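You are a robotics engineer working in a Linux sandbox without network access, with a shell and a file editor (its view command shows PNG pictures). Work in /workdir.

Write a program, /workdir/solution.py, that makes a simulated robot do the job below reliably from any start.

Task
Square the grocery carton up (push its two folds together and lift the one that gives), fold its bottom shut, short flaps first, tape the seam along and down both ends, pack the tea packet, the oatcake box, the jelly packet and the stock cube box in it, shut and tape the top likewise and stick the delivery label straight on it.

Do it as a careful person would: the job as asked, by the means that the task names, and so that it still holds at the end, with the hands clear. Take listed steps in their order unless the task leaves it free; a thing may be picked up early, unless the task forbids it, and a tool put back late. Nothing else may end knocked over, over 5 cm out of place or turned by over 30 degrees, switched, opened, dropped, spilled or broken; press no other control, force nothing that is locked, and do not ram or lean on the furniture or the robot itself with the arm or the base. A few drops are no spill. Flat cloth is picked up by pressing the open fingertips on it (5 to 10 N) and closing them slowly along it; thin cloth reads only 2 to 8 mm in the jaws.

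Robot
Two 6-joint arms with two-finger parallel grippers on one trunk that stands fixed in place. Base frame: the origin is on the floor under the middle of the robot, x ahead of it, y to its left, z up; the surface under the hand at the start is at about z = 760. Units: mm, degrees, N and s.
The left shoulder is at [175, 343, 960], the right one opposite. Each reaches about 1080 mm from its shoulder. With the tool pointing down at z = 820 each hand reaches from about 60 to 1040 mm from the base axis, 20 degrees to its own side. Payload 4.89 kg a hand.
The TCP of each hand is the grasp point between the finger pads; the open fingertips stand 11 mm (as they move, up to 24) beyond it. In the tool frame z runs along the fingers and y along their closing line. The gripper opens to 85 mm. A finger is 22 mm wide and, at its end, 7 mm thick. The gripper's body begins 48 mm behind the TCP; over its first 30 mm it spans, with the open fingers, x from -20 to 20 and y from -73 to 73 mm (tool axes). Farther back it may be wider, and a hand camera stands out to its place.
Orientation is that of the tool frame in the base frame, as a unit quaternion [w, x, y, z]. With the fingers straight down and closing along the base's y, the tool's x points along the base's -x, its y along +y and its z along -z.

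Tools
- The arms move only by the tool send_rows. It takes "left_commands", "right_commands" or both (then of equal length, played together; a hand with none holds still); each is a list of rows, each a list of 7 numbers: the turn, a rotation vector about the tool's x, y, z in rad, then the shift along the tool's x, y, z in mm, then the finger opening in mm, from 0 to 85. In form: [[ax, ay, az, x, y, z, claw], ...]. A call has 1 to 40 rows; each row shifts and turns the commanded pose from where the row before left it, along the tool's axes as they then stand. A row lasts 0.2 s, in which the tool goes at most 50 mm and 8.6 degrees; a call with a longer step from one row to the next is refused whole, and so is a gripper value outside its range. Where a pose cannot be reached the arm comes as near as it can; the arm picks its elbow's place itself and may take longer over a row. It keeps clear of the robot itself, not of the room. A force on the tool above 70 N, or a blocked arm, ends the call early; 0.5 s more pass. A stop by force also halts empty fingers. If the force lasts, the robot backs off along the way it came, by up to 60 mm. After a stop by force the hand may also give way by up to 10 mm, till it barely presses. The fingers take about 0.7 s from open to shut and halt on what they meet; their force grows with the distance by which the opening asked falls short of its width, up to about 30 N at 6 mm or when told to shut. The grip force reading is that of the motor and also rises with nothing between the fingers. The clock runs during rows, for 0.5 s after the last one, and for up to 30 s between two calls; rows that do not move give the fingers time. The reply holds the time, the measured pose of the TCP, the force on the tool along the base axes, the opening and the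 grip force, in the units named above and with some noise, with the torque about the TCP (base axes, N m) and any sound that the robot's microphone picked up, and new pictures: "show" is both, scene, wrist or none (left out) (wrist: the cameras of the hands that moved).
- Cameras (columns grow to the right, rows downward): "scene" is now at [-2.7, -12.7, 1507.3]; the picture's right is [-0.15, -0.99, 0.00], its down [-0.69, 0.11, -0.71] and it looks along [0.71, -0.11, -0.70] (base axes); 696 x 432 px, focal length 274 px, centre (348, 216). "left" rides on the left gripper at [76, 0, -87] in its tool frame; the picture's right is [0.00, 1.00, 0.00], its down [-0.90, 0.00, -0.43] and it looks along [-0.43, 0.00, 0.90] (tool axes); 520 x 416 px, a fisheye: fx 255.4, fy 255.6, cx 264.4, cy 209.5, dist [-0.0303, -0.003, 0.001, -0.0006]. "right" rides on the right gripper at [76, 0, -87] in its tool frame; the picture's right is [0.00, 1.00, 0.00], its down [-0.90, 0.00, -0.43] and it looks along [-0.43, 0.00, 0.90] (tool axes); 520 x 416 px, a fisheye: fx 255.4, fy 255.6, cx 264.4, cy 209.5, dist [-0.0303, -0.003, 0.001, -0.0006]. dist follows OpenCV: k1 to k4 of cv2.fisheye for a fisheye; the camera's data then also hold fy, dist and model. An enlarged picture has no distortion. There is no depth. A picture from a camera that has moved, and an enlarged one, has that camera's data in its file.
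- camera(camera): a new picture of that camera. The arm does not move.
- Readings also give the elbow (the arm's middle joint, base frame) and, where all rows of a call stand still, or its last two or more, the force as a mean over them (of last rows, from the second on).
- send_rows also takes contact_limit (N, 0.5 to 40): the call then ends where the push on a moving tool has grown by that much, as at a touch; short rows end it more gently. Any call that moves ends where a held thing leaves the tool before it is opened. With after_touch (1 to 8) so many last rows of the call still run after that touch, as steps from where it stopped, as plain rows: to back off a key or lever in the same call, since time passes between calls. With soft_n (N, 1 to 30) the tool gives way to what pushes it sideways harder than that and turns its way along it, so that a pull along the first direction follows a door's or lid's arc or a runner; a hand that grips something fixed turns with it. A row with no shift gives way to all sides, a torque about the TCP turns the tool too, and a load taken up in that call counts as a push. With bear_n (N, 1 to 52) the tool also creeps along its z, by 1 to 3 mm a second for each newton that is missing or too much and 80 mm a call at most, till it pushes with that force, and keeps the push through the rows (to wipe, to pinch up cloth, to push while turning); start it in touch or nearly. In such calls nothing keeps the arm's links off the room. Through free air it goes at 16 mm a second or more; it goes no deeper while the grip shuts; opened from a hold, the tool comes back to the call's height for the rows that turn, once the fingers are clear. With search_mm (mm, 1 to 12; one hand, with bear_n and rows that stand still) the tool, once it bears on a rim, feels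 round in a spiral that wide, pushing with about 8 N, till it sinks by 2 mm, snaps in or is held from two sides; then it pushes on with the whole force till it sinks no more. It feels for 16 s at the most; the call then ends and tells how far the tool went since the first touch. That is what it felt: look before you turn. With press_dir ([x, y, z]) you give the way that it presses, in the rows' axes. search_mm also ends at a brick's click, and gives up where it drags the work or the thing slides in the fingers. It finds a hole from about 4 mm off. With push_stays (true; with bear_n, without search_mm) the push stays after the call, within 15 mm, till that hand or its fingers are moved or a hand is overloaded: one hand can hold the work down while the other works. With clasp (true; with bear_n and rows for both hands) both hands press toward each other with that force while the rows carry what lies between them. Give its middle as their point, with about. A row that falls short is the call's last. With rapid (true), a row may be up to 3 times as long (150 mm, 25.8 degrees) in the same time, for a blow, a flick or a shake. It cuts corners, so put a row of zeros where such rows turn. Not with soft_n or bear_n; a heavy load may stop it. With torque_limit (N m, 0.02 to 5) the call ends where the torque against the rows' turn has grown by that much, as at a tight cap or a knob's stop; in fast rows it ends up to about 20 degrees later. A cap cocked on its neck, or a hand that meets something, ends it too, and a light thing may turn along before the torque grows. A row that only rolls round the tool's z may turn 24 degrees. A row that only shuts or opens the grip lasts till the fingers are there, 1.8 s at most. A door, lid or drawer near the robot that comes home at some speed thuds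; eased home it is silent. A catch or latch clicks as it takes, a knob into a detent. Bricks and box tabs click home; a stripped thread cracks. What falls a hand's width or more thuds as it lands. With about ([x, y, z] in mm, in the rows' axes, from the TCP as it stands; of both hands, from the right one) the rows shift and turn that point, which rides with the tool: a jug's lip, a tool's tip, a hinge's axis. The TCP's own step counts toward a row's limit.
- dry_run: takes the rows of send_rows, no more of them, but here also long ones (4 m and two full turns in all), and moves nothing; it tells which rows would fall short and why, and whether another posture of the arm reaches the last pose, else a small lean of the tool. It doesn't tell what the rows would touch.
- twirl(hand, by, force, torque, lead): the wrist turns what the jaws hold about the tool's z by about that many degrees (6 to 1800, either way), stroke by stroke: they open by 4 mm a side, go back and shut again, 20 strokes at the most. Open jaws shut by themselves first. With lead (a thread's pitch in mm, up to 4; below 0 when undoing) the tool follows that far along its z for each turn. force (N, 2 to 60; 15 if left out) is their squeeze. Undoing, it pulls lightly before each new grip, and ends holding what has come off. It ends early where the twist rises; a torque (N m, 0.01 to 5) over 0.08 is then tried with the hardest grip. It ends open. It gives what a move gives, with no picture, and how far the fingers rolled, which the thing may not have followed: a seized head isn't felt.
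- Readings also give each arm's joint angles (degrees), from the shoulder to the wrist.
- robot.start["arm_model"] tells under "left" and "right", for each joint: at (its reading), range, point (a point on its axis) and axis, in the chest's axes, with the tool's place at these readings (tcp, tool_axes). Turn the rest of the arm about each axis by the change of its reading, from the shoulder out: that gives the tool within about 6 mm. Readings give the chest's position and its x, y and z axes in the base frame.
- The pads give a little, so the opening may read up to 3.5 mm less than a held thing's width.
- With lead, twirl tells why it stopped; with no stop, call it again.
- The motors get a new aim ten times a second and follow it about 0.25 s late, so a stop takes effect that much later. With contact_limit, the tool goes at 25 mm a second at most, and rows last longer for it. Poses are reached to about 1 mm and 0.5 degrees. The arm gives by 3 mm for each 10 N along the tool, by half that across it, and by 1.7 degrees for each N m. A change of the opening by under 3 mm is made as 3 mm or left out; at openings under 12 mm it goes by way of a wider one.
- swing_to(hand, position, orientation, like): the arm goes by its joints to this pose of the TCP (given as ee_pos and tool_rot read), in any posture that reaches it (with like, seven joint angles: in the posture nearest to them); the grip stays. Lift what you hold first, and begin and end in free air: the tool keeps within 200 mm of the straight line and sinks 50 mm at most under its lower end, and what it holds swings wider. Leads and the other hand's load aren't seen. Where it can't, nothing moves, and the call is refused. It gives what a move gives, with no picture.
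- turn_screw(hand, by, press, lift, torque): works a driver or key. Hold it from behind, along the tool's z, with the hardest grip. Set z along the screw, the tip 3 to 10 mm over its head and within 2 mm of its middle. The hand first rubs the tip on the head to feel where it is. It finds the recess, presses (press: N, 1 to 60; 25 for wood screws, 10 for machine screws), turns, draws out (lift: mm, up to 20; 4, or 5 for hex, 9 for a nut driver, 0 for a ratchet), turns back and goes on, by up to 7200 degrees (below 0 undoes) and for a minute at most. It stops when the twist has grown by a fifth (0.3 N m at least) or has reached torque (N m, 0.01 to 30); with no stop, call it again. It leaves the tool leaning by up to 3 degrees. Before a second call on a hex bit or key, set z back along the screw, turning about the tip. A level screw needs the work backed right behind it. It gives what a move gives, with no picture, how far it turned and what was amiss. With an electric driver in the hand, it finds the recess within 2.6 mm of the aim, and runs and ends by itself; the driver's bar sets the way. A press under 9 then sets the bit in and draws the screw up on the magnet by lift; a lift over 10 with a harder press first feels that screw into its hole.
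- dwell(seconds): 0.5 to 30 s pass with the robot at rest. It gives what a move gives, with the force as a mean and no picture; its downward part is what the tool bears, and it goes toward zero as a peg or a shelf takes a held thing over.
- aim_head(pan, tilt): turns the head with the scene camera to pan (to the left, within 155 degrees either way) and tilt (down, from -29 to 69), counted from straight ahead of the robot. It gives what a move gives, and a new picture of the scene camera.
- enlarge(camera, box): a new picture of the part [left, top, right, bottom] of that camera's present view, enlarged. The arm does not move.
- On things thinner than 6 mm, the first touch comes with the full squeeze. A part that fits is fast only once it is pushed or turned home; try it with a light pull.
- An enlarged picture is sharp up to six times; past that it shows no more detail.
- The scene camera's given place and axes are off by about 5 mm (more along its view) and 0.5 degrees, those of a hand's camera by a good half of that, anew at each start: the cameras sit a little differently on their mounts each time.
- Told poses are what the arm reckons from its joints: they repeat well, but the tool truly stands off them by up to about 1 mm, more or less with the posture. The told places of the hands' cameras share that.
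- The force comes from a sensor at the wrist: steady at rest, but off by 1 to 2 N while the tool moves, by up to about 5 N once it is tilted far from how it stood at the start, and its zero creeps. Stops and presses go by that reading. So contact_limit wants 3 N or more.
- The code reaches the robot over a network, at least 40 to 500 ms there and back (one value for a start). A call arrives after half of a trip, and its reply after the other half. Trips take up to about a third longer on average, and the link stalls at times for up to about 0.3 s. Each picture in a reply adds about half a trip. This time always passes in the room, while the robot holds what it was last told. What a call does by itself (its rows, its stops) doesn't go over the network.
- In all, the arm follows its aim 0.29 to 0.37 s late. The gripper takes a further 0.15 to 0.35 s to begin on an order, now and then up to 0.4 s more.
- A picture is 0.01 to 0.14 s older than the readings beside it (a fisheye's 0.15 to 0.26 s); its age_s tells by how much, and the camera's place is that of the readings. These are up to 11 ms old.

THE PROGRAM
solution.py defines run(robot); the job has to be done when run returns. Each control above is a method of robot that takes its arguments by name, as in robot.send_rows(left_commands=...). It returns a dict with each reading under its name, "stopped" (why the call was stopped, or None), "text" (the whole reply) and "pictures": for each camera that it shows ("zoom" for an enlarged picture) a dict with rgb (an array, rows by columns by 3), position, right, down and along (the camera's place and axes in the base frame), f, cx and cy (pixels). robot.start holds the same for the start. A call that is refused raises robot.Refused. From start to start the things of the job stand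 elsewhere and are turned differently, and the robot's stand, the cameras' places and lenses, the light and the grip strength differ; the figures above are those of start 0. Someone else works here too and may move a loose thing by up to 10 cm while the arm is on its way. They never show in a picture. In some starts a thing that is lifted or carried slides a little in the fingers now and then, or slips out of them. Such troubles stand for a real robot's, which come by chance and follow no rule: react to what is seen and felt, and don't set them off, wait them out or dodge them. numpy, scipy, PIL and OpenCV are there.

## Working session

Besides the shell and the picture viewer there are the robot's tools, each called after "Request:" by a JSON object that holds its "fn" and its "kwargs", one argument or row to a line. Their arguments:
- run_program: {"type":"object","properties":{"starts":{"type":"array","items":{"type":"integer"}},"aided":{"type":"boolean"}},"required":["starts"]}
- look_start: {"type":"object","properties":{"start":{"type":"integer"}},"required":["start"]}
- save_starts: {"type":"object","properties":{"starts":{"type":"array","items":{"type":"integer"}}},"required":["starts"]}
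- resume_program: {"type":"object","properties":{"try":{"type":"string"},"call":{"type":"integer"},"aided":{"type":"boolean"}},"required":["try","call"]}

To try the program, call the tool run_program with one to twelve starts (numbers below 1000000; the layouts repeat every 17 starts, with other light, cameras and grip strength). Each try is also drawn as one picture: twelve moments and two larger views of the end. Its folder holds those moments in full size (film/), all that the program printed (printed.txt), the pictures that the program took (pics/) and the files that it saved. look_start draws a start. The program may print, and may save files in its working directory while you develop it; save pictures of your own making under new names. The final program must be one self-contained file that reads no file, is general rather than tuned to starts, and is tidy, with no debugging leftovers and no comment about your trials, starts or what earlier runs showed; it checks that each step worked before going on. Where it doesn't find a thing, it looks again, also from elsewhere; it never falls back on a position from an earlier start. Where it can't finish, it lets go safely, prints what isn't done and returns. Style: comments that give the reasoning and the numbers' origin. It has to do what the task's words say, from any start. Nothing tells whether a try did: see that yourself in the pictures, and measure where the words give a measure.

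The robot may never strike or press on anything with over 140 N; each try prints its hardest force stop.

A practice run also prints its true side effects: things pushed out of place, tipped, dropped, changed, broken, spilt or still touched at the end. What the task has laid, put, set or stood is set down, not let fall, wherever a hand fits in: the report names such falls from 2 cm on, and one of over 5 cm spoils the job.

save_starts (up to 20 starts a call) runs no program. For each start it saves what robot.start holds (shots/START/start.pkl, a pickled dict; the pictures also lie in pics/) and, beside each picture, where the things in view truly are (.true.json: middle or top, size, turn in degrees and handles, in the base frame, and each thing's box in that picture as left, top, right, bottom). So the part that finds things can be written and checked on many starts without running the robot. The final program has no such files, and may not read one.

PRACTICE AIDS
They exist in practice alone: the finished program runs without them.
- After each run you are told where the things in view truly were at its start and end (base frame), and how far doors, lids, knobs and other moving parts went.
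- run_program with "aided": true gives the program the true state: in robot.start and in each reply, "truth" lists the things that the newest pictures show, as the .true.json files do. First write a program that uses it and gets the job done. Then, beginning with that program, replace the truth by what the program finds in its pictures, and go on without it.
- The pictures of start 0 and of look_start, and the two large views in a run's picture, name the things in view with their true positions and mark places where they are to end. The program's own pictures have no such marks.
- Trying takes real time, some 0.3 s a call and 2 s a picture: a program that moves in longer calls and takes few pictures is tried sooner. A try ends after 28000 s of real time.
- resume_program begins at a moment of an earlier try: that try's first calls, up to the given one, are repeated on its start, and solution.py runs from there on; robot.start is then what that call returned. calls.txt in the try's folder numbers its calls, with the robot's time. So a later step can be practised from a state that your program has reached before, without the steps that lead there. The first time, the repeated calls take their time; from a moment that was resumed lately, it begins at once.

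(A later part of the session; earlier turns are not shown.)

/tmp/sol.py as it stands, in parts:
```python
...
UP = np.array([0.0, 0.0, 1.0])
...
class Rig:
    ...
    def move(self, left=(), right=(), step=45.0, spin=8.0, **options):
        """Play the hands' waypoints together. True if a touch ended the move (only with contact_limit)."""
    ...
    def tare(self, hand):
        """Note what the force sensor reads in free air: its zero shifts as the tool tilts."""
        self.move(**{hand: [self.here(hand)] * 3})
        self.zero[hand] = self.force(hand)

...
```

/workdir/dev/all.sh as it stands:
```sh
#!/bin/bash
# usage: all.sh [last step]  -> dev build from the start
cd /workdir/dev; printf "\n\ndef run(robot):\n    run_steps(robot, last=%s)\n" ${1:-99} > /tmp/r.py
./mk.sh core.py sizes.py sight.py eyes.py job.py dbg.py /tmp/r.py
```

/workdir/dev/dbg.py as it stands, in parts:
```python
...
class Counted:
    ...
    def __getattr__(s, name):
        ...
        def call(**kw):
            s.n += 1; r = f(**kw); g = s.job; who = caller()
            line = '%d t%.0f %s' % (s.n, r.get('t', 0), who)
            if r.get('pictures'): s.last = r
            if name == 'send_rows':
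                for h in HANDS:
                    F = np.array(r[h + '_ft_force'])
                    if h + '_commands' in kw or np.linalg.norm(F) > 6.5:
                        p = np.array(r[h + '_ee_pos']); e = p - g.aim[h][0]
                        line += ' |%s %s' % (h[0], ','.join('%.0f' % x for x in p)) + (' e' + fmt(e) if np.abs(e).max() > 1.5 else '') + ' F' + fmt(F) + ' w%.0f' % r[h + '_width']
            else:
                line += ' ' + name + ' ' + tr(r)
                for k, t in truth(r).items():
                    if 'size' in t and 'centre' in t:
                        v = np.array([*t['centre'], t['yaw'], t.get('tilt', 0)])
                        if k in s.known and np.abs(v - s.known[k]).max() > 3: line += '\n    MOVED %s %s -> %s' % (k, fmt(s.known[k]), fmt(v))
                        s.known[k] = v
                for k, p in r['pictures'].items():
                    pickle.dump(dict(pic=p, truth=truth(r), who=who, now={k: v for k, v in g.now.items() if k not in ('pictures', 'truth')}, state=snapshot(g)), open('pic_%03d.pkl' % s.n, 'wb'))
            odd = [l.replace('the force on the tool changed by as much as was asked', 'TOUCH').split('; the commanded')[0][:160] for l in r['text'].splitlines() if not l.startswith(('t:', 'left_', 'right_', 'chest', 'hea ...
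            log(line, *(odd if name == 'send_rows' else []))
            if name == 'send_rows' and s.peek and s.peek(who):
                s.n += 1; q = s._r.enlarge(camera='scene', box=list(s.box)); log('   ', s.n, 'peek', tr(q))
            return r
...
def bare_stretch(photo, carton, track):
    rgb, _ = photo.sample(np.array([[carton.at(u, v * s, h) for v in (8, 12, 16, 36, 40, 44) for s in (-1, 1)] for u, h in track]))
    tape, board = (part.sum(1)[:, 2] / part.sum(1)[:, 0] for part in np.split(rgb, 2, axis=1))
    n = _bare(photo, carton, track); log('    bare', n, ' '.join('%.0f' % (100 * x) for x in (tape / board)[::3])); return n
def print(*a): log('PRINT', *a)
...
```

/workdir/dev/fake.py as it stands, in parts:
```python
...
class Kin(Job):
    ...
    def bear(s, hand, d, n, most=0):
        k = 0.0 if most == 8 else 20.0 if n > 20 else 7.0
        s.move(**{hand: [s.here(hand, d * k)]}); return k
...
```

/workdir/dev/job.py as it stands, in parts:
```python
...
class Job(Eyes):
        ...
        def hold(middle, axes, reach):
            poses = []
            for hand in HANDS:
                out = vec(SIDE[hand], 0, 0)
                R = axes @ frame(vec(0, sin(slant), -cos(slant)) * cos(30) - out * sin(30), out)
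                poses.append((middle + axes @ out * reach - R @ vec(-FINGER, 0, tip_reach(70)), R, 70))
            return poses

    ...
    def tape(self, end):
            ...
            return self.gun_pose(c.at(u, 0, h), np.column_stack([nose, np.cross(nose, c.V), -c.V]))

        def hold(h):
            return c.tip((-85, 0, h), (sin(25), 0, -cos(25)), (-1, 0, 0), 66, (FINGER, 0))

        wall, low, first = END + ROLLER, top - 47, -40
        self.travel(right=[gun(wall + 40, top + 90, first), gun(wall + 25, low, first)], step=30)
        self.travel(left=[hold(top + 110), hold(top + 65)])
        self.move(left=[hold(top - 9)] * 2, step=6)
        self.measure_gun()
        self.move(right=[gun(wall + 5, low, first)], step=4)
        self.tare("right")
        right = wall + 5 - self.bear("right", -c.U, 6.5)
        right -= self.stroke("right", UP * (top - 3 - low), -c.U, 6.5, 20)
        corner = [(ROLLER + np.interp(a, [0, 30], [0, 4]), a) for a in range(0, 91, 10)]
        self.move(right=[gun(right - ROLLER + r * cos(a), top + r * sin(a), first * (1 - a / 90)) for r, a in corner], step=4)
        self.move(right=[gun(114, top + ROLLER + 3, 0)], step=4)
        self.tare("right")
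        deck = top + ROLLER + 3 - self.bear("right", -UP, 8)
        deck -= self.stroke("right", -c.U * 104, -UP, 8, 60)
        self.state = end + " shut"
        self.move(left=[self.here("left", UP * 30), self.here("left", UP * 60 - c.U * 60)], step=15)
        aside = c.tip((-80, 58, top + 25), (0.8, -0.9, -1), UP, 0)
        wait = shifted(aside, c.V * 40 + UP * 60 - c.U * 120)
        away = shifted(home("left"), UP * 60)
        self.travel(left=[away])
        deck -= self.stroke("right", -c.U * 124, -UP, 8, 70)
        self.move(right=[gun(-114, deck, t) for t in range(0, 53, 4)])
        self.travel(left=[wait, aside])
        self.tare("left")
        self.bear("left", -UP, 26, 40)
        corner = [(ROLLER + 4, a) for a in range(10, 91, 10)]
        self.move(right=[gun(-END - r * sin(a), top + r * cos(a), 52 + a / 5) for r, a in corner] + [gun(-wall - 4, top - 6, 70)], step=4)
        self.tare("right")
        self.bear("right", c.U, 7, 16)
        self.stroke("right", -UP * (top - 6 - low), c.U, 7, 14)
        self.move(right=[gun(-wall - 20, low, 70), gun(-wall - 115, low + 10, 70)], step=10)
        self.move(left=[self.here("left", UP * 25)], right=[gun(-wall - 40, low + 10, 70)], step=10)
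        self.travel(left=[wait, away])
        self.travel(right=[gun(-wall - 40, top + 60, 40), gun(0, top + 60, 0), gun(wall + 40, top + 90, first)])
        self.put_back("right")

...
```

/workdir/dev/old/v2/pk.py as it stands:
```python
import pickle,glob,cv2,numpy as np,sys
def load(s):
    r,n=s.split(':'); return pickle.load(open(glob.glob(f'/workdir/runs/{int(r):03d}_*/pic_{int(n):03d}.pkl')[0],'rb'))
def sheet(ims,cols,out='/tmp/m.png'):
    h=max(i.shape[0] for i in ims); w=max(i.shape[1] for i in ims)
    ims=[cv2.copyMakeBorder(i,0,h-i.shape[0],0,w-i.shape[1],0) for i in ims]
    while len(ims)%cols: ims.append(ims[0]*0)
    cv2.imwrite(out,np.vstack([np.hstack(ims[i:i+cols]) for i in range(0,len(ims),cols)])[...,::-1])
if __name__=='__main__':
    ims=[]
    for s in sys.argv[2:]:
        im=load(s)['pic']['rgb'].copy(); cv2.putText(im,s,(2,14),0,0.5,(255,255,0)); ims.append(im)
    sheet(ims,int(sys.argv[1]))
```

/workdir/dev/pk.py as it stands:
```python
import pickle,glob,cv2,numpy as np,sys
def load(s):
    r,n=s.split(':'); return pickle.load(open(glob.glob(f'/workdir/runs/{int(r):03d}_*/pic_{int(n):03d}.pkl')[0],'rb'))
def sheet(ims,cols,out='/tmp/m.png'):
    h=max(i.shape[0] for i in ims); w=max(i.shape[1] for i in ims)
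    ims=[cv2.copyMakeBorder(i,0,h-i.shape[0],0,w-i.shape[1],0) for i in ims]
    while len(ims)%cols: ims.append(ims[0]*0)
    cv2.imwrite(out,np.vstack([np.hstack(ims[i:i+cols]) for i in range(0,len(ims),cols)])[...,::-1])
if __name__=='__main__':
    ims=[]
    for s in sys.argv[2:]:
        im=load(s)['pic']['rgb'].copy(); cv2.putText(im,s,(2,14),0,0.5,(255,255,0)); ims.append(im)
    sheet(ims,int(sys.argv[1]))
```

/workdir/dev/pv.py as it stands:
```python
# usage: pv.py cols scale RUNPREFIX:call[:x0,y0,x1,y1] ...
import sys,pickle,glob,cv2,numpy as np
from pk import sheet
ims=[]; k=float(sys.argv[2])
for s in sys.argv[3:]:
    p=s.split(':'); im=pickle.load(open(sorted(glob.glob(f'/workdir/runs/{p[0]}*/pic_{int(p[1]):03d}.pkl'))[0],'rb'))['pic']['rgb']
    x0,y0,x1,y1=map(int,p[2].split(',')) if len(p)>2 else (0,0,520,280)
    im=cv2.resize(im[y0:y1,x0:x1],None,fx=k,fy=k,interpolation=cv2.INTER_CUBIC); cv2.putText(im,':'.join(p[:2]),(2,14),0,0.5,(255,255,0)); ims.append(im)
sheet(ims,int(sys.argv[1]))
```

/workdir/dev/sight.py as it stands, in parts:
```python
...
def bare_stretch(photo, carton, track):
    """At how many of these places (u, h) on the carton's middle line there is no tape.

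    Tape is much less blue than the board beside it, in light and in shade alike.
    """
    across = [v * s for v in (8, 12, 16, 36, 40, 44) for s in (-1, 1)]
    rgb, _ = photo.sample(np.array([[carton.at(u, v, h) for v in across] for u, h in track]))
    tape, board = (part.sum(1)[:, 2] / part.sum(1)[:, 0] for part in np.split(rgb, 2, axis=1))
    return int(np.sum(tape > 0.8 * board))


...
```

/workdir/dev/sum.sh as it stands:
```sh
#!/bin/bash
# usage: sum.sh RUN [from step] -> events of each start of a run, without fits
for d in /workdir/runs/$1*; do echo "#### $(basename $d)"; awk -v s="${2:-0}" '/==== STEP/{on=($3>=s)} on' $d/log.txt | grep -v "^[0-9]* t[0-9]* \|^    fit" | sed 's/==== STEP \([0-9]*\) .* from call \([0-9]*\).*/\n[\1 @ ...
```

```bash
cd /workdir/dev; python3 - <<'E'
s=open('sight.py').read()
s=s.replace('''    Tape is much less blue than the board beside it, in light and in shade alike.''','''    Tape is redder than the board beside it: its share of green is a tenth less, in light, shade and gloss alike.''')
s=s.replace('part.sum(1)[:, 2] / part.sum(1)[:, 0]','part.sum(1)[:, 1] / part.sum(1)[:, 0]').replace('tape > 0.8 * board','tape > 0.96 * board')
open('sight.py','w').write(s)
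s=open('dbg.py').read()
s=s.replace('part.sum(1)[:, 2] / part.sum(1)[:, 0]','part.sum(1)[:, 1] / part.sum(1)[:, 0]').replace("' '.join('%.0f' % (100 * x) for x in (tape / board)[::3])","np.percentile(100 * tape / board, [0, 50, 90, 100]).round()")
s=s.replace("if k in s.known and np.abs(v - s.known[k]).max() > 3:","if k in s.known and np.abs(v - s.known[k]).max() > 3 and max(v[2], s.known[k][2]) < (850 if 'gun' in k else 9999):")
open('dbg.py','w').write(s)
s=open('job.py').read()
s=s.replace('''        self.move(left=[hold(top - 9)] * 2, step=6)
''','''        self.tare("left")
        self.move(left=[hold(top - 6)] * 2, step=6)
        self.bear("left", -UP, 20)
''').replace('''self.bear("right", -c.U, 6.5)''','''self.bear("right", -c.U, 6.5, 22)''').replace('''self.bear("right", -UP, 8)
''','''self.bear("right", -UP, 8, 18)
''').replace('self.bear("right", c.U, 7, 16)','self.bear("right", c.U, 7, 22)')
open('job.py','w').write(s)
E
sed -i 's/s\/array\/\/g/s\/array\/\/g; s\/GUN turn \\([^ ]*\\) grip \\([^]]*\\).*\/G \\1 \\2]\/; s\/MOVED grocery carton [^ ]* -> \/C>\/; s\/\\.0\\b\/\/g/' sum.sh; ./all.sh
```

```text
(no output)
```

Request:
{"fn": "run_program", "kwargs": {
  "starts": [5,9,14],
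  "aided": true
}}

```text
start 5: the program ran to its end; ended at 433 s after 177 calls; force stops 0; side effects: none; picture: runs/047_start5/film.png
truly, at the start (base frame, mm): grocery carton middle [744.0, 79.0, 762.0], turned -95.0 degrees; tea packet middle [647.0, 324.0, 784.0], turned -92.0 degrees; grocery carton inside top [699.0, 83.0, 848.0], turned -95.0 degrees; oatcake box middle [726.0, 319.0, 784.0], turned -96.0 degrees; jelly packet middle [805.0, 314.0, 778.0], turned -93.0 degrees; stock cube box middle [884.0, 309.0, 777.0], turned -97.0 degrees; delivery label middle [796.0, -505.0, 835.0], turned -96.0 degrees; grocery tray middle [765.0, 317.0, 766.0], turned -94.0 degrees; grocery carton back bottom flap middle [636.0, -83.0, 772.0], turned to 0.0 degrees (shut 90.0, open 0.0); grocery carton left bottom flap middle [657.0, 121.0, 769.0], turned to 0.0 degrees (shut 90.0, open 0.0); grocery carton back wall middle [730.0, -90.0, 772.0], turned to 178.0 degrees (shut 90.0, open 0.0); grocery carton left wall middle [747.0, 114.0, 769.0], turned to 2.0 degrees (shut 90.0, open 0.0); grocery carton front bottom flap middle [650.0, 87.0, 762.0], turned to 0.0 degrees (shut 90.0, open 0.0); grocery carton left top flap middle [836.0, 107.0, 769.0], turned to 0.0 degrees (shut 90.0, open 0.0); grocery carton back top flap middle [824.0, -98.0, 772.0], turned to 0.0 degrees (shut 90.0, open 0.0); grocery carton front top flap middle [837.0, 71.0, 762.0], turned to 0.0 degrees (shut 90.0, open 0.0)
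truly, at the end (base frame, mm): grocery carton middle [591.0, -3.0, 896.0], turned -90.0 degrees; tea packet middle [647.0, 324.0, 784.0], turned -92.0 degrees; grocery carton inside top [677.0, -3.0, 941.0], turned -90.0 degrees; jelly packet middle [805.0, 314.0, 778.0], turned -93.0 degrees; stock cube box middle [884.0, 309.0, 777.0], turned -97.0 degrees; delivery label middle [796.0, -505.0, 835.0], turned -96.0 degrees; grocery carton right bottom flap middle [677.0, -125.0, 986.0], turned to -0.2 degrees (shut 90.0, open 0.0); grocery carton front bottom flap middle [591.0, -3.0, 990.0], turned to 1.1 degrees (shut 90.0, open 0.0); grocery carton back bottom flap middle [764.0, -4.0, 990.0], turned to 0.0 degrees (shut 90.0, open 0.0); grocery carton right wall middle [678.0, -125.0, 896.0], turned to 89.7 degrees (shut 90.0, open 0.0); grocery carton left bottom flap middle [678.0, 119.0, 986.0], turned to -0.1 degrees (shut 90.0, open 0.0); grocery carton back wall middle [764.0, -4.0, 896.0], turned to 90.3 degrees (shut 90.0, open 0.0); grocery carton right top flap middle [677.0, -125.0, 807.0], turned to -0.0 degrees (shut 90.0, open 0.0); grocery carton left wall middle [678.0, 119.0, 896.0], turned to 89.7 degrees (shut 90.0, open 0.0); grocery carton front top flap middle [591.0, -3.0, 803.0], turned to 1.0 degrees (shut 90.0, open 0.0); red tape gun middle [758.0, -326.0, 789.0], turned -1.0 degrees
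truly, parts that move: grocery carton back bottom flap turns from 90 (shut) to 0 (open) degrees: 0 at the start, 0 to 0 on the way, 0 at the end; grocery carton left bottom flap turns from 90 (shut) to 0 (open) degrees: 0 at the start, -0.2 to 0.3 on the way, -0.1 at the end; grocery carton back wall turns from 90 (shut) to 0 (open) degrees: 178 at the start, 45 to 178 on the way, 90.3 at the end; grocery carton left wall turns from 90 (shut) to 0 (open) degrees: 2 at the start, 2 to 135 on the way, 89.7 at the end; grocery carton front bottom flap turns from 90 (shut) to 0 (open) degrees: 0 at the start, 0 to 1.1 on the way, 1.1 at the end; grocery carton left top flap turns from 90 (shut) to 0 (open) degrees: 0 at the start, 0 to 0 on the way, 0 at the end; grocery carton back top flap turns from 90 (shut) to 0 (open) degrees: 0 at the start, 0 to 0.1 on the way, 0.1 at the end; grocery carton front top flap turns from 90 (shut) to 0 (open) degrees: 0 at the start, 0 to 1 on the way, 1 at the end

start 9: the program ran to its end; ended at 1465 s after 558 calls; force stops 0; side effects: none; picture: runs/047_start9/film.png
truly, at the start (base frame, mm): tea packet middle [719.0, 246.0, 784.0], turned -91.0 degrees; grocery carton inside top [759.0, -14.0, 848.0], turned -97.0 degrees; oatcake box middle [798.0, 243.0, 784.0], turned -95.0 degrees; jelly packet middle [877.0, 239.0, 778.0], turned -92.0 degrees; stock cube box middle [956.0, 235.0, 777.0], turned -96.0 degrees; delivery label middle [811.0, -553.0, 835.0], turned -96.0 degrees; grocery carton back bottom flap middle [689.0, -176.0, 772.0], turned to 0.0 degrees (shut 90.0, open 0.0); grocery carton right bottom flap middle [689.0, -212.0, 765.0], turned to -0.0 degrees (shut 90.0, open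 0.0); grocery carton back wall middle [782.0, -188.0, 772.0], turned to 178.0 degrees (shut 90.0, open 0.0); grocery carton back top flap middle [876.0, -200.0, 772.0], turned to 0.0 degrees (shut 90.0, open 0.0); grocery carton front bottom flap middle [711.0, -8.0, 762.0], turned to 0.0 degrees (shut 90.0, open 0.0); red tape gun middle [828.0, -397.0, 789.0], turned -1.0 degrees; grocery carton left bottom flap middle [719.0, 27.0, 769.0], turned to 0.0 degrees (shut 90.0, open 0.0); grocery carton left wall middle [808.0, 15.0, 769.0], turned to 2.0 degrees (shut 90.0, open 0.0); grocery carton front top flap middle [897.0, -31.0, 762.0], turned to 0.0 degrees (shut 90.0, open 0.0)
truly, at the end (base frame, mm): grocery carton middle [824.0, 2.0, 812.0], turned -62.0 degrees; delivery label middle [707.0, -60.0, 865.0], turned 29.0 degrees; grocery carton back top flap middle [709.0, -61.0, 863.0], turned to 90.1 degrees (shut 90.0, open 0.0); grocery carton left top flap middle [711.0, 30.0, 859.0], turned to 89.9 degrees (shut 90.0, open 0.0); grocery carton front top flap middle [785.0, -18.0, 863.0], turned to 90.2 degrees (shut 90.0, open 0.0); grocery carton right top flap middle [784.0, -109.0, 859.0], turned to 89.9 degrees (shut 90.0, open 0.0); grocery carton back wall middle [671.0, -81.0, 812.0], turned to 90.9 degrees (shut 90.0, open 0.0); grocery carton left wall middle [690.0, 68.0, 812.0], turned to 89.1 degrees (shut 90.0, open 0.0); grocery carton right wall middle [804.0, -147.0, 812.0], turned to 89.1 degrees (shut 90.0, open 0.0); red tape gun middle [832.0, -398.0, 789.0], turned 0.0 degrees; label feeder middle [837.0, -556.0, 797.0], turned -96.0 degrees; grocery box leaflet middle [1081.0, -90.0, 893.0], turned -91.0 degrees
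truly, parts that move: grocery carton back bottom flap turns from 90 (shut) to 0 (open) degrees: 0 at the start, -0.4 to 90.3 on the way, 90 at the end; grocery carton right bottom flap turns from 90 (shut) to 0 (open) degrees: -0 at the start, -1 to 96.7 on the way, 89.7 at the end; grocery carton back wall turns from 90 (shut) to 0 (open) degrees: 178 at the start, 45 to 178 on the way, 90.9 at the end; grocery carton back top flap turns from 90 (shut) to 0 (open) degrees: 0 at the start, 0 to 90.3 on the way, 90.1 at the end; grocery carton front bottom flap turns from 90 (shut) to 0 (open) degrees: 0 at the start, 0 to 90.3 on the way, 90 at the end; grocery carton left bottom flap turns from 90 (shut) to 0 (open) degrees: 0 at the start, 0 to 95.8 on the way, 89.7 at the end; grocery carton left wall turns from 90 (shut) to 0 (open) degrees: 2 at the start, 2 to 135 on the way, 89.1 at the end; grocery carton front top flap turns from 90 (shut) to 0 (open) degrees: 0 at the start, 0 to 90.3 on the way, 90.2 at the end

start 14: the program ran to its end; ended at 1064 s after 408 calls; force stops 0; side effects: gb gun on the floor; picture: runs/047_start14/film.png
truly, at the start (base frame, mm): grocery carton middle [742.0, 72.0, 762.0], turned -91.0 degrees; tea packet middle [637.0, 320.0, 784.0], turned -89.0 degrees; grocery carton inside top [698.0, 72.0, 848.0], turned -91.0 degrees; oatcake box middle [716.0, 319.0, 784.0], turned -93.0 degrees; jelly packet middle [795.0, 318.0, 778.0], turned -90.0 degrees; stock cube box middle [874.0, 317.0, 777.0], turned -94.0 degrees; delivery label middle [719.0, -476.0, 835.0], turned -91.0 degrees; grocery tray middle [755.0, 318.0, 766.0], turned -91.0 degrees; grocery carton back bottom flap middle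 [646.0, -97.0, 772.0], turned to 0.0 degrees (shut 90.0, open 0.0); grocery carton back wall middle [740.0, -98.0, 772.0], turned to 178.0 degrees (shut 90.0, open 0.0); red tape gun middle [758.0, -327.0, 789.0], turned -1.0 degrees; grocery carton back top flap middle [834.0, -99.0, 772.0], turned to 0.0 degrees (shut 90.0, open 0.0); grocery carton left bottom flap middle [653.0, 108.0, 769.0], turned to 0.0 degrees (shut 90.0, open 0.0); grocery carton front bottom flap middle [648.0, 73.0, 762.0], turned to 0.0 degrees (shut 90.0, open 0.0); grocery carton left wall middle [743.0, 107.0, 769.0], turned to 2.0 degrees (shut 90.0, open 0.0); label feeder middle [745.0, -477.0, 797.0], turned -91.0 degrees
truly, at the end (base frame, mm): oatcake box middle [669.0, 31.0, 827.0], turned 117.0 degrees; jelly packet middle [722.0, -64.0, 781.0], turned -62.0 degrees; stock cube box middle [721.0, -65.0, 808.0], turned -62.0 degrees; delivery label middle [719.0, -476.0, 835.0], turned -91.0 degrees; label feeder middle [745.0, -477.0, 797.0], turned -91.0 degrees; grocery tray middle [755.0, 318.0, 766.0], turned -91.0 degrees; grocery carton left top flap middle [654.0, 60.0, 861.0], turned to 87.9 degrees (shut 90.0, open 0.0)
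truly, parts that move: grocery carton back bottom flap turns from 90 (shut) to 0 (open) degrees: 0 at the start, 0 to 90.3 on the way, 90 at the end; grocery carton back wall turns from 90 (shut) to 0 (open) degrees: 178 at the start, 45 to 178 on the way, 91.2 at the end; grocery carton back top flap turns from 90 (shut) to 0 (open) degrees: 0 at the start, 0 to 90.1 on the way, 52.2 at the end; grocery carton left bottom flap turns from 90 (shut) to 0 (open) degrees: 0 at the start, -0.5 to 96.8 on the way, 89.7 at the end; grocery carton front bottom flap turns from 90 (shut) to 0 (open) degrees: 0 at the start, 0 to 90.3 on the way, 90 at the end; grocery carton left wall turns from 90 (shut) to 0 (open) degrees: 2 at the start, 2 to 135 on the way, 88.8 at the end; grocery carton left top flap turns from 90 (shut) to 0 (open) degrees: 0 at the start, 0 to 96.8 on the way, 87.9 at the end; grocery carton front top flap turns from 90 (shut) to 0 (open) degrees: 0 at the start, -0.2 to 90.1 on the way, 44.6 at the end
```

```bash
cd /workdir/dev; ./sum.sh 047 | cut -c1-900
```

```text
#### 047_start14
;[0 @0];tea 3.8,-0.4 0.5;tea -0.9,1.5 0.5; OFFSET {'left': ([2.4, 0.9, 0. ]), 'right': ([0., 0., 0.])};gun 0,-3.4 -0.1;gun 3.1,0.8 -0.1; OFFSET {'left': ([2.4, 0.9, 0. ]), 'right': ([-1.6, 2.1, 0. ])}
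[1 @20];flat 1.9,0.7 0.4;skewed 2.6,1.2 0.2
[2 @40];skewed 2.1,1.8 0.2;square 2.3,1.6 -0.6
[3 @57];square 2.7,1.6 -0.4; C>572,-4,896,-89,90;bottom open 1.7,1.1 -1.4
[4 @74];bottom open 1.7,0.5 -1.4; C>611,-50,896,-60,90;bottom open 1.1,-0.8 -1.1;bottom ajar 1.3,0.1 0.1
[5 @113];bottom ajar 1.3,0.1 0.1; C>613,-54,896,-61,90;gun 2.1,-1.2 -0.1; MOVED red tape gun 758,-327,789,-1,0 -> 756,-326,789,3,0; G 19.9 [-188.5 34.7 9.2]; G 24.6 [-190.2 34.2 6.8];PRINT Trouble: an arm could not reach where it had to go;PRINT Trouble: an arm could not reach where it had to go;PRINT Trouble: an arm could not reach where it had to go;PRINT Trouble: an arm could not reach where it had to go;bottom shut 1,0.1 -0.2; bare 0 [87. 88. 89. 89.]; C>613,-49,896,-59,90; bare 0 [84. 86. 88. 88.]; bare 0 [87. 88. 89. 89.]
[6 @196];bottom shut 0.3,-0.3 0.1; C>575,-4,896,-89,90;bottom shut 1.2,0.6 -0.4; C>664,-1,935,-90,180;on its side -0.5,46.7 -0.5
[7 @222];on its side -0.9,47.1 -0.2; C>750,-1,812,-90,90;top open 1.5,1.6 0.2
[8 @238];top open 1.3,1.6 0.2;tea 1.3,0.7 0.5; MOVED tea packet 637,320,784,-89,0 -> 664,45,992,90,0; MOVED tea packet 664,45,992,90,0 -> 665,44,787,90,0;top open 1,1.6 0
[9 @259];top open 1.3,1.6 0.2;oatcake 1.5,0.9 0.3;PRINT Trouble: the oatcake box slipped out of the fingers;PRINT Trouble: 85.2 is not a number from 0 to 85;PRINT Trouble: 85.2 is not a number from 0 to 85;PRINT Trouble: 85.2 is not a number from 0 to 85; MOVED oatcake box 716,319,784,-93,0 -> 711,320,784,-93,0;top open 1.5,1.3 0.2;oatcake 1.4,0.8 -0.2; MOVED oatcake box 711,320,784,-93,0 -> 664,44,991,90,2; MOVED oatcake box 664,44,991,90,2 -> 665,43,827,90,0;top open 1,1.3 0.2
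[10 @292];top open 1.3,1.6 0.2;jelly 1.6,0.4 0.8; MOVED jelly packet 795,318,778,-90,0 -> 667,-65,986,-89,0; MOVED jelly packet 667,-65,986,-89,0 -> 667,-65,781,-89,0;top open 1,1.1 0.2
[11 @312];top open 1.5,1.6 0.2;stock cube box stock cube box 1,0.4 -0.3; MOVED stock cube box 874,317,777,-94,0 -> 665,-66,984,-89,1; MOVED stock cube box 665,-66,984,-89,1 -> 666,-67,808,-90,0;top open 1,1.6 0.2
[12 @331];top open 1.5,1.6 0.2; C>764,31,812,-63,90; MOVED oatcake box 665,43,827,90,0 -> 667,32,827,117,0; MOVED jelly packet 667,-65,781,-90,0 -> 718,-64,781,-62,0; MOVED stock cube box 666,-67,808,-90,0 -> 718,-65,808,-62,0;top open 1.8,1 0.5; MOVED jelly packet 718,-64,781,-62,0 -> 722,-64,781,-62,0;top ajar 1.8,-0.5 0
[13 @370];top ajar 1.9,-0.3 0;PRINT Trouble: the tape gun is nowhere to be seen;PRINT Trouble: 85.2 is not a number from 0 to 85;PRINT Trouble: 85.2 is not a number from 0 to 85;PRINT Trouble: 85.2 is not a number from 0 to 85;PRINT Trouble: 85.2 is not a number from 0 to 85;PRINT Trouble: 85.2 is not a number from 0 to 85;PRINT Trouble: 85.2 is not a number from 0 to 85;PRINT Trouble: 85.2 is not a number from 0 to 85;PRINT Trouble: 85.2 is not a number from 0 to 85;PRINT Trouble: 85.2 is not a number from 0 to 85;PRINT Trouble: 85.2 is not a number from 0 to 85;PRINT Trouble: 85.2 is not a number from 0 to 85;PRINT Trouble: 85.2 is not a number from 0 to 85;PRINT Trouble: 85.2 is not a number from 0 to 85;PRINT Trouble: 85.2 is not a number from 0 to 85;PRINT Trouble: 85.2 is not a number from 0 to 85;PRINT Trouble: 85.2 is not a number from 0 to 85;PRINT Trouble: 85.2 is not a number 
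#### 047_start5
;[0 @0];tea -3.1,1 0.1;tea 2.4,-1 0.7; OFFSET {'left': ([-2.7, -1.1, 0. ]), 'right': ([0., 0., 0.])};gun -1.6,0.9 0.4;gun 1.1,3.4 0.4; OFFSET {'left': ([-2.7, -1.1, 0. ]), 'right': ([-1.4, 1.2, 0. ])}
[1 @20];flat 0.2,-0 0.7;flat 0.6,0.6 0.5;skewed 1.6,0.5 -0
[2 @52];skewed 1,0.4 0.2;square 33.5,0.3 0
[3 @69];square 18.6,1.5 0; C>591,-3,896,-90,90;PRINT Trouble: the carton is nowhere to be seen;PRINT Trouble: 85.1 is not a number from 0 to 85;PRINT Trouble: 85.1 is not a number from 0 to 85;PRINT Trouble: 85.1 is not a number from 0 to 85;PRINT Trouble: the carton is nowhere to be seen;PRINT Trouble: 85.1 is not a number from 0 to 85;PRINT Trouble: 85.1 is not a number from 0 to 85;PRINT Trouble: 85.1 is not a number from 0 to 85;PRINT Trouble: the carton is nowhere to be seen;PRINT Trouble: 85.1 is not a number from 0 to 85;PRINT Trouble: 85.1 is not a number from 0 to 85;PRINT Trouble: 85.1 is not a number from 0 to 85;PRINT Trouble: the carton is nowhere to be seen;PRINT Trouble: 85.1 is not a number from 0 to 85;PRINT Trouble: 85.1 is not a number from 0 to 85;PRINT Trouble: 85.1 is not a number from 0 to 85;GAVE UP stand the carton bottom up;
#### 047_start9
;[0 @0];tea 0.2,-4.9 -0.3;tea -1.4,4.5 -0.3; OFFSET {'left': ([0.7, 4.7, 0. ]), 'right': ([0., 0., 0.])};gun -1.8,2.6 0.4;gun -1.4,-0.9 0.4; OFFSET {'left': ([0.7, 4.7, 0. ]), 'right': ([-0.2, -1.7, 0. ])}
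[1 @20];flat -5.1,1.3 -0.4;skewed -1,0.7 -0.3
[2 @43];skewed -1.5,0.1 -0.5;square -2.1,0.3 -0.5
[3 @60];square -3.3,-0.3 -0; C>633,-33,896,-88,90;bottom open 0.3,1 -0.8
[4 @77];bottom open -0.3,1.6 -0.8; C>669,-79,896,-61,90;PRINT Trouble: the carton is nowhere to be seen;PRINT Trouble: 85.2 is not a number from 0 to 85;PRINT Trouble: 85.2 is not a number from 0 to 85;PRINT Trouble: 85.2 is not a number from 0 to 85;PRINT Trouble: the carton is nowhere to be seen;PRINT Trouble: 85.2 is not a number from 0 to 85;PRINT Trouble: 85.2 is not a number from 0 to 85;PRINT Trouble: 85.2 is not a number from 0 to 85;bottom open 1.3,1.5 -0.7;bottom ajar -2,-0.2 -0.2
[5 @164];bottom ajar -1.6,-0.1 -0.2;gun -1.1,0.9 0.8; G 20 [-186.4 33.6 5.5]; G 20.6 [-186. 33.5 7.7]; G 20.3 [-186.3 33.2 7.8];bottom shut -1.2,0 -0.6; bare 0 [86. 89. 89. 90.]; bare 0 [86. 87. 88. 88.]; bare 0 [87. 88. 89. 89.]
[6 @251];bottom shut -1.4,-0.3 -0.6; C>636,-33,896,-89,90;bottom shut -0.9,0 -0.4; C>724,-31,935,-90,180;on its side -1.2,46.7 0
[7 @279];on its side -1.2,46.7 -0.2; C>810,-32,812,-91,90;top open -0.2,0.9 -0.4
[8 @295];top open -0.2,1.2 -0.6;tea -1,-0.5 0.3; MOVED tea packet 719,246,784,-91,0 -> 726,17,990,88,2; MOVED tea packet 726,17,990,88,2 -> 725,17,787,88,0;top open 0.1,1.2 -0.6
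[9 @316];top open -0.2,1.2 -0.6;oatcake 0.2,-0.7 0.2; MOVED oatcake box 798,243,784,-95,0 -> 726,17,991,89,0; MOVED oatcake box 726,17,991,89,0 -> 726,16,827,89,0;top open -0.2,0.3 -0.3
[10 @336];top open -0.2,1.2 -0.6;jelly -0.1,-0.9 -0.8; MOVED jelly packet 877,239,778,-92,0 -> 723,-94,985,-91,0; MOVED jelly packet 723,-94,985,-91,0 -> 723,-94,781,-91,0;top open -0.2,1.2 -0.6
[11 @356];top open -0.2,1.2 -0.6;stock cube box stock cube box -0.6,-0.4 0.3; MOVED stock cube box 956,235,777,-96,0 -> 724,-94,986,-91,1; MOVED stock cube box 724,-94,986,-91,1 -> 723,-95,808,-91,0;top open -0.2,1.2 -0.4
[12 @375];top open -0.5,1.2 -0.6; C>822,3,812,-62,90; MOVED tea packet 725,16,787,88,0 -> 725,5,787,117,0; MOVED oatcake box 726,16,827,89,0 -> 725,4,827,117,0; MOVED jelly packet 723,-94,781,-91,0 -> 775,-94,781,-63,0; MOVED stock cube box 723,-95,808,-91,0 -> 776,-94,808,-63,0;top open -0.2,0.8 -0;top ajar -1.1,0.8 -0.1
[13 @414];top ajar -1,0.4 -0.5;gun -0.3,1.6 -0.1; G 20.1 [-185.6 33.4 5. ]; G 20 [-185.9 33.6 7.7]; G 20.3 [-186. 33. 7.2];top shut -0.9,0.4 0.1; bare 0 [85. 89. 89. 90.]; bare 0 [86. 88. 89. 90.]; bare 0 [85. 86. 87. 88.]
[14 @503];top shut -1.2,0.5 0.1;label label -1.3,1.2 0.1; MOVED delivery label 811,-553,835,-96,0 -> 707,-63,915,28,35; MOVED delivery label 707,-63,915,28,35 -> 707,-60,865,29,0;top shut -1,0.4 -0.3;PRINT Trouble: 85.2 is not a number from 0 to 85;PRINT Trouble: 85.2 is not a number from 0 to 85;PRINT Trouble: 85.2 is not a number from 0 to 85;ALL DONE real 50380;
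```

View /workdir/runs/047_start9/film.png

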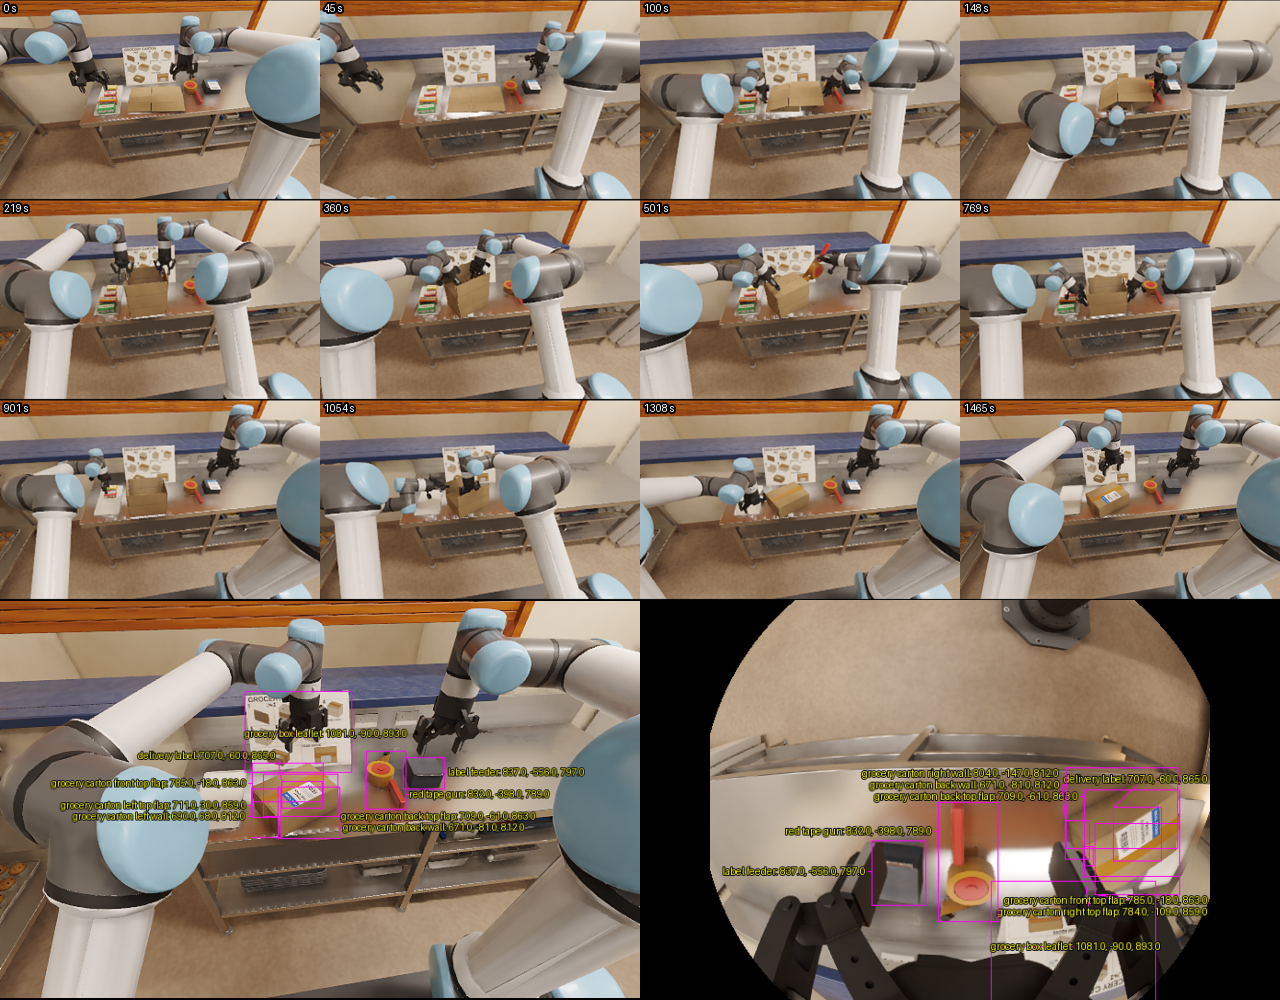

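```bash
cd /workdir/dev
awk '/STEP 5/{on=1} /STEP 6/{on=0} on' ../runs/047_start14/log.txt | grep -v "^    fit" | sed -n 9,82p | cut -c1-250 | grep -v "bear:300"
```

```text
120 t0 see:704<take_gun:1114 camera fbf=52 ftf=1 in [689.0, -11.0, 941.0] y-61.0 lbf=88 rbf=88 rtf=-0 rw=89
    MOVED grocery carton 611.0,-50.0,896.0,-60.0,90.0 -> 613.0,-54.0,896.0,-61.0,90.0
   SEEN tape gun tape gun err 2.1,-1.2 -0.1
121 t374 take_gun:1118<tape:1136 |r 711,-346,841 F0.1,-1.0,-0.8 w44
122 t377 take_gun:1120<tape:1136 |r 711,-346,796 F-0.1,-0.2,-1.0 w44
123 t379 grip:269<take_gun:1122 |r 711,-346,797 F-0.1,-0.9,-0.7 w22
124 t380 measure_gun:1105<measure_gun:1392 |r 711,-346,797 F1.0,-0.8,-0.2 w22
125 t0 measure_gun:1105<measure_gun:1392 camera bbf=45 bw=91 fbf=52 ftf=1 in [689.0, -11.0, 941.0] y-61.0 lbf=88 rbf=88 rtf=-0
    MOVED red tape gun 758.0,-327.0,789.0,-1.0,0.0 -> 756.0,-326.0,789.0,3.0,0.0
   GUN turn 19.9 grip [-188.5   34.7    9.2] err [0. 0. 0.] true handle [-235.3   34.5    1.5]
126 t382 take_gun:1130<tape:1136 |r 711,-346,826 F-0.3,-0.6,-5.5 w22
127 t385 take_gun:1131<tape:1136 |r 710,-347,1096 F0.3,-0.3,-5.0 w22
128 t392 tape:1146 |r 834,-288,1023 F-0.2,0.4,-4.0 w22
129 t396 tape:1147 |l 648,57,1034 F0.1,0.2,-0.2 w66
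130 t398 tare:280<tape:1148 |l 648,57,1034 F0.2,0.3,0.2 w66
131 t401 tape:1149 |l 649,56,968 e-0.7,-1.0,5.6 F-0.2,0.4,10.9 w68
133 t404 measure_gun:1105<measure_gun:1392 |l 649,56,967 e-0.7,-1.0,9.6 F0.5,-0.6,18.3 w68 |r 834,-287,1024 F-0.2,0.9,-4.7 w22
134 t0 measure_gun:1105<measure_gun:1392 camera bbf=90 bw=91 fbf=90 in [689.0, -11.0, 941.0] y-61.0 lbf=90 rbf=90 rtf=-0 rw=89
   GUN turn 24.6 grip [-190.2   34.2    6.8] err [-0.5 -0.   1.3] true handle [-235.8   34.2   -1.1]
135 t406 tape:1152 |l 649,56,967 e-0.7,-1.0,9.6 F0.5,-1.0,17.9 w68 |r 826,-270,1025 F0.0,0.7,-5.2 w22
136 t407 tare:280<tape:1153 |l 649,56,967 e-0.7,-1.0,9.5 F0.3,-0.4,18.2 w68 |r 826,-270,1025 F0.2,0.7,-5.1 w22
144 t420 stroke:307<tape:1155 |l 649,57,967 e-0.9,-0.5,9.6 F-0.7,1.2,18.3 w68 |r 820,-259,1039 e0.3,-1.7,-0.7 F2.9,-3.6,-5.8 w22 heard: rip
146 t423 stroke:307<tape:1155 |l 649,57,967 e-0.9,-0.5,9.6 F-1.3,1.9,18.3 w69 |r 820,-258,1054 e0.5,-1.9,0.2 F3.0,-4.0,-5.7 w22
149 t428 stroke:307<tape:1155 |l 649,57,967 e-1.1,-0.1,9.6 F-1.7,3.3,18.5 w69 |r 819,-257,1070 e0.7,-1.7,0.6 F3.1,-5.0,-6.1 w22 heard: rip
150 t437 tape:1157 |l 649,56,967 e-0.6,-1.0,9.5 F0.0,-0.3,18.2 w68 |r 766,-164,1151 F0.1,-0.7,-5.6 w22 heard: rip
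151 t439 tape:1157 |l 649,56,967 e-0.6,-1.0,9.5 F-0.2,-0.3,18.2 w68 |r 756,-145,1155 F0.2,-0.6,-5.0 w22
152 t440 tape:1158 |l 649,56,967 e-0.6,-1.0,9.5 F-0.3,0.0,18.6 w68 |r 757,-147,1154 F0.0,-0.2,-5.4 w22
153 t441 tare:280<tape:1159 |l 649,56,967 e-0.6,-1.0,9.5 F-0.1,-0.2,18.3 w68 |r 757,-147,1154 F-0.3,-0.6,-5.3 w22
157 t449 stroke:307<tape:1161 |l 649,56,967 e-0.6,-1.0,9.5 F0.3,-0.5,17.9 w68 |r 730,-102,1150 e-1.2,-0.6,4.1 F1.3,-1.8,5.2 w22 heard: rip
158 t453 stroke:307<tape:1161 |l 649,56,967 e-0.7,-1.0,9.5 F0.3,-0.4,17.8 w68 |r 705,-57,1150 e-1.3,-0.7,4.2 F0.6,-1.5,3.9 w22 heard: rip, rip
159 t455 tape:1163 |l 642,67,994 e22.0,-42.4,-23.4 F0.1,0.5,-1.0 w66 stopped in row 4 (left hand): the held thing left the tool
160 t456 tape:1163 |l 620,110,1017 F0.3,0.1,-0.6 w66 |r 706,-57,1150 e0.2,-1.2,3.7 F0.5,-2.2,5.7 w22
161 t459 tape:1167 |l 559,400,1161 F1.1,0.2,-0.4 w85
162 t464 stroke:307<tape:1168 |r 676,-3,1150 e0.0,-0.7,3.8 F0.7,-1.5,5.2 w22 heard: rip, rip, rip
163 t468 stroke:307<tape:1168 |r 645,52,1150 e0.2,-0.2,3.7 F0.6,-1.6,4.3 w22 heard: rip, rip, rip
164 t472 tape:1169 |r 565,194,1101 F-0.5,-3.1,1.5 w22
165 t476 tape:1170 |l 707,101,989 F-0.9,3.4,-1.1 w0
166 t477 tare:280<tape:1171 |l 707,101,989 F-1.3,3.3,-1.3 w0
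171 t490 tape:1174 |l 708,102,972 e0.6,0.8,11.3 F-2.6,4.4,24.7 w0 |r 533,250,1039 F-0.1,-2.6,-4.4 w22
172 t492 tare:280<tape:1175 |l 708,102,972 e0.6,0.8,11.3 F-2.7,4.4,25.1 w0 |r 533,250,1039 F-0.3,-2.4,-4.2 w22
177 t500 stroke:307<tape:1177 |l 708,102,972 e0.6,0.7,11.3 F-2.1,3.9,24.8 w0 |r 536,244,1026 e-1.7,1.7,-0.1 F-3.0,3.5,-3.8 w22 heard: rip
178 t502 stroke:307<tape:1177 |l 708,102,972 e0.7,0.7,11.3 F-2.3,3.4,25.1 w0 |r 536,244,1012 e-1.4,1.9,0.4 F-3.3,3.4,-3.4 w22
179 t503 stroke:307<tape:1177 |l 708,102,972 e0.7,0.7,11.3 F-2.3,3.7,24.8 w0 |r 536,244,999 e-1.5,1.7,0.7 F-3.4,3.3,-3.3 w22 heard: rip
180 t506 tape:1178 |l 708,102,972 e0.7,0.7,11.3 F-2.2,3.8,25.1 w0 |r 488,332,1006 e8.8,-14.4,-2.1 F0.0,-2.9,-4.6 w22 right hand out of reach, approached as far as the arm can: row 12 (row 12: the arm would meet the other arm; short by 7.0 mm and 0.0 
PRINT Trouble: an arm could not reach where it had to go
181 t509 grip:269<withdraw:801 |l 708,102,972 F-1.0,3.6,-1.2 w30 |r 488,332,1006 F-0.1,-2.6,-4.2 w22
182 t510 withdraw:806 |l 710,105,972 e-11.8,-37.5,-34.4 F-0.6,-0.1,7.9 w30 left hand out of reach, approached as far as the arm can: row 1 (row 1: the arm would meet the other arm; short by 3.0 mm and 0.0 degrees)
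PRINT Trouble: an arm could not reach where it had to go
183 t513 grip:269<withdraw:801 |l 710,105,972 F-2.1,2.7,-1.6 w40 |r 488,332,1006 F0.0,-2.8,-4.6 w22
184 t514 withdraw:806 |l 711,108,974 e-12.1,-37.2,-33.4 F-1.0,2.5,-1.3 w40 left hand out of reach, approached as far as the arm can: row 1 (row 1: the arm would meet the other arm; short by 5.0 mm and 0.0 degrees)
PRINT Trouble: an arm could not reach where it had to go
185 t515 grip:269<withdraw:801 |l 711,108,972 F-1.5,2.9,-1.4 w50 |r 488,332,1006 F-0.1,-2.8,-4.5 w22
```

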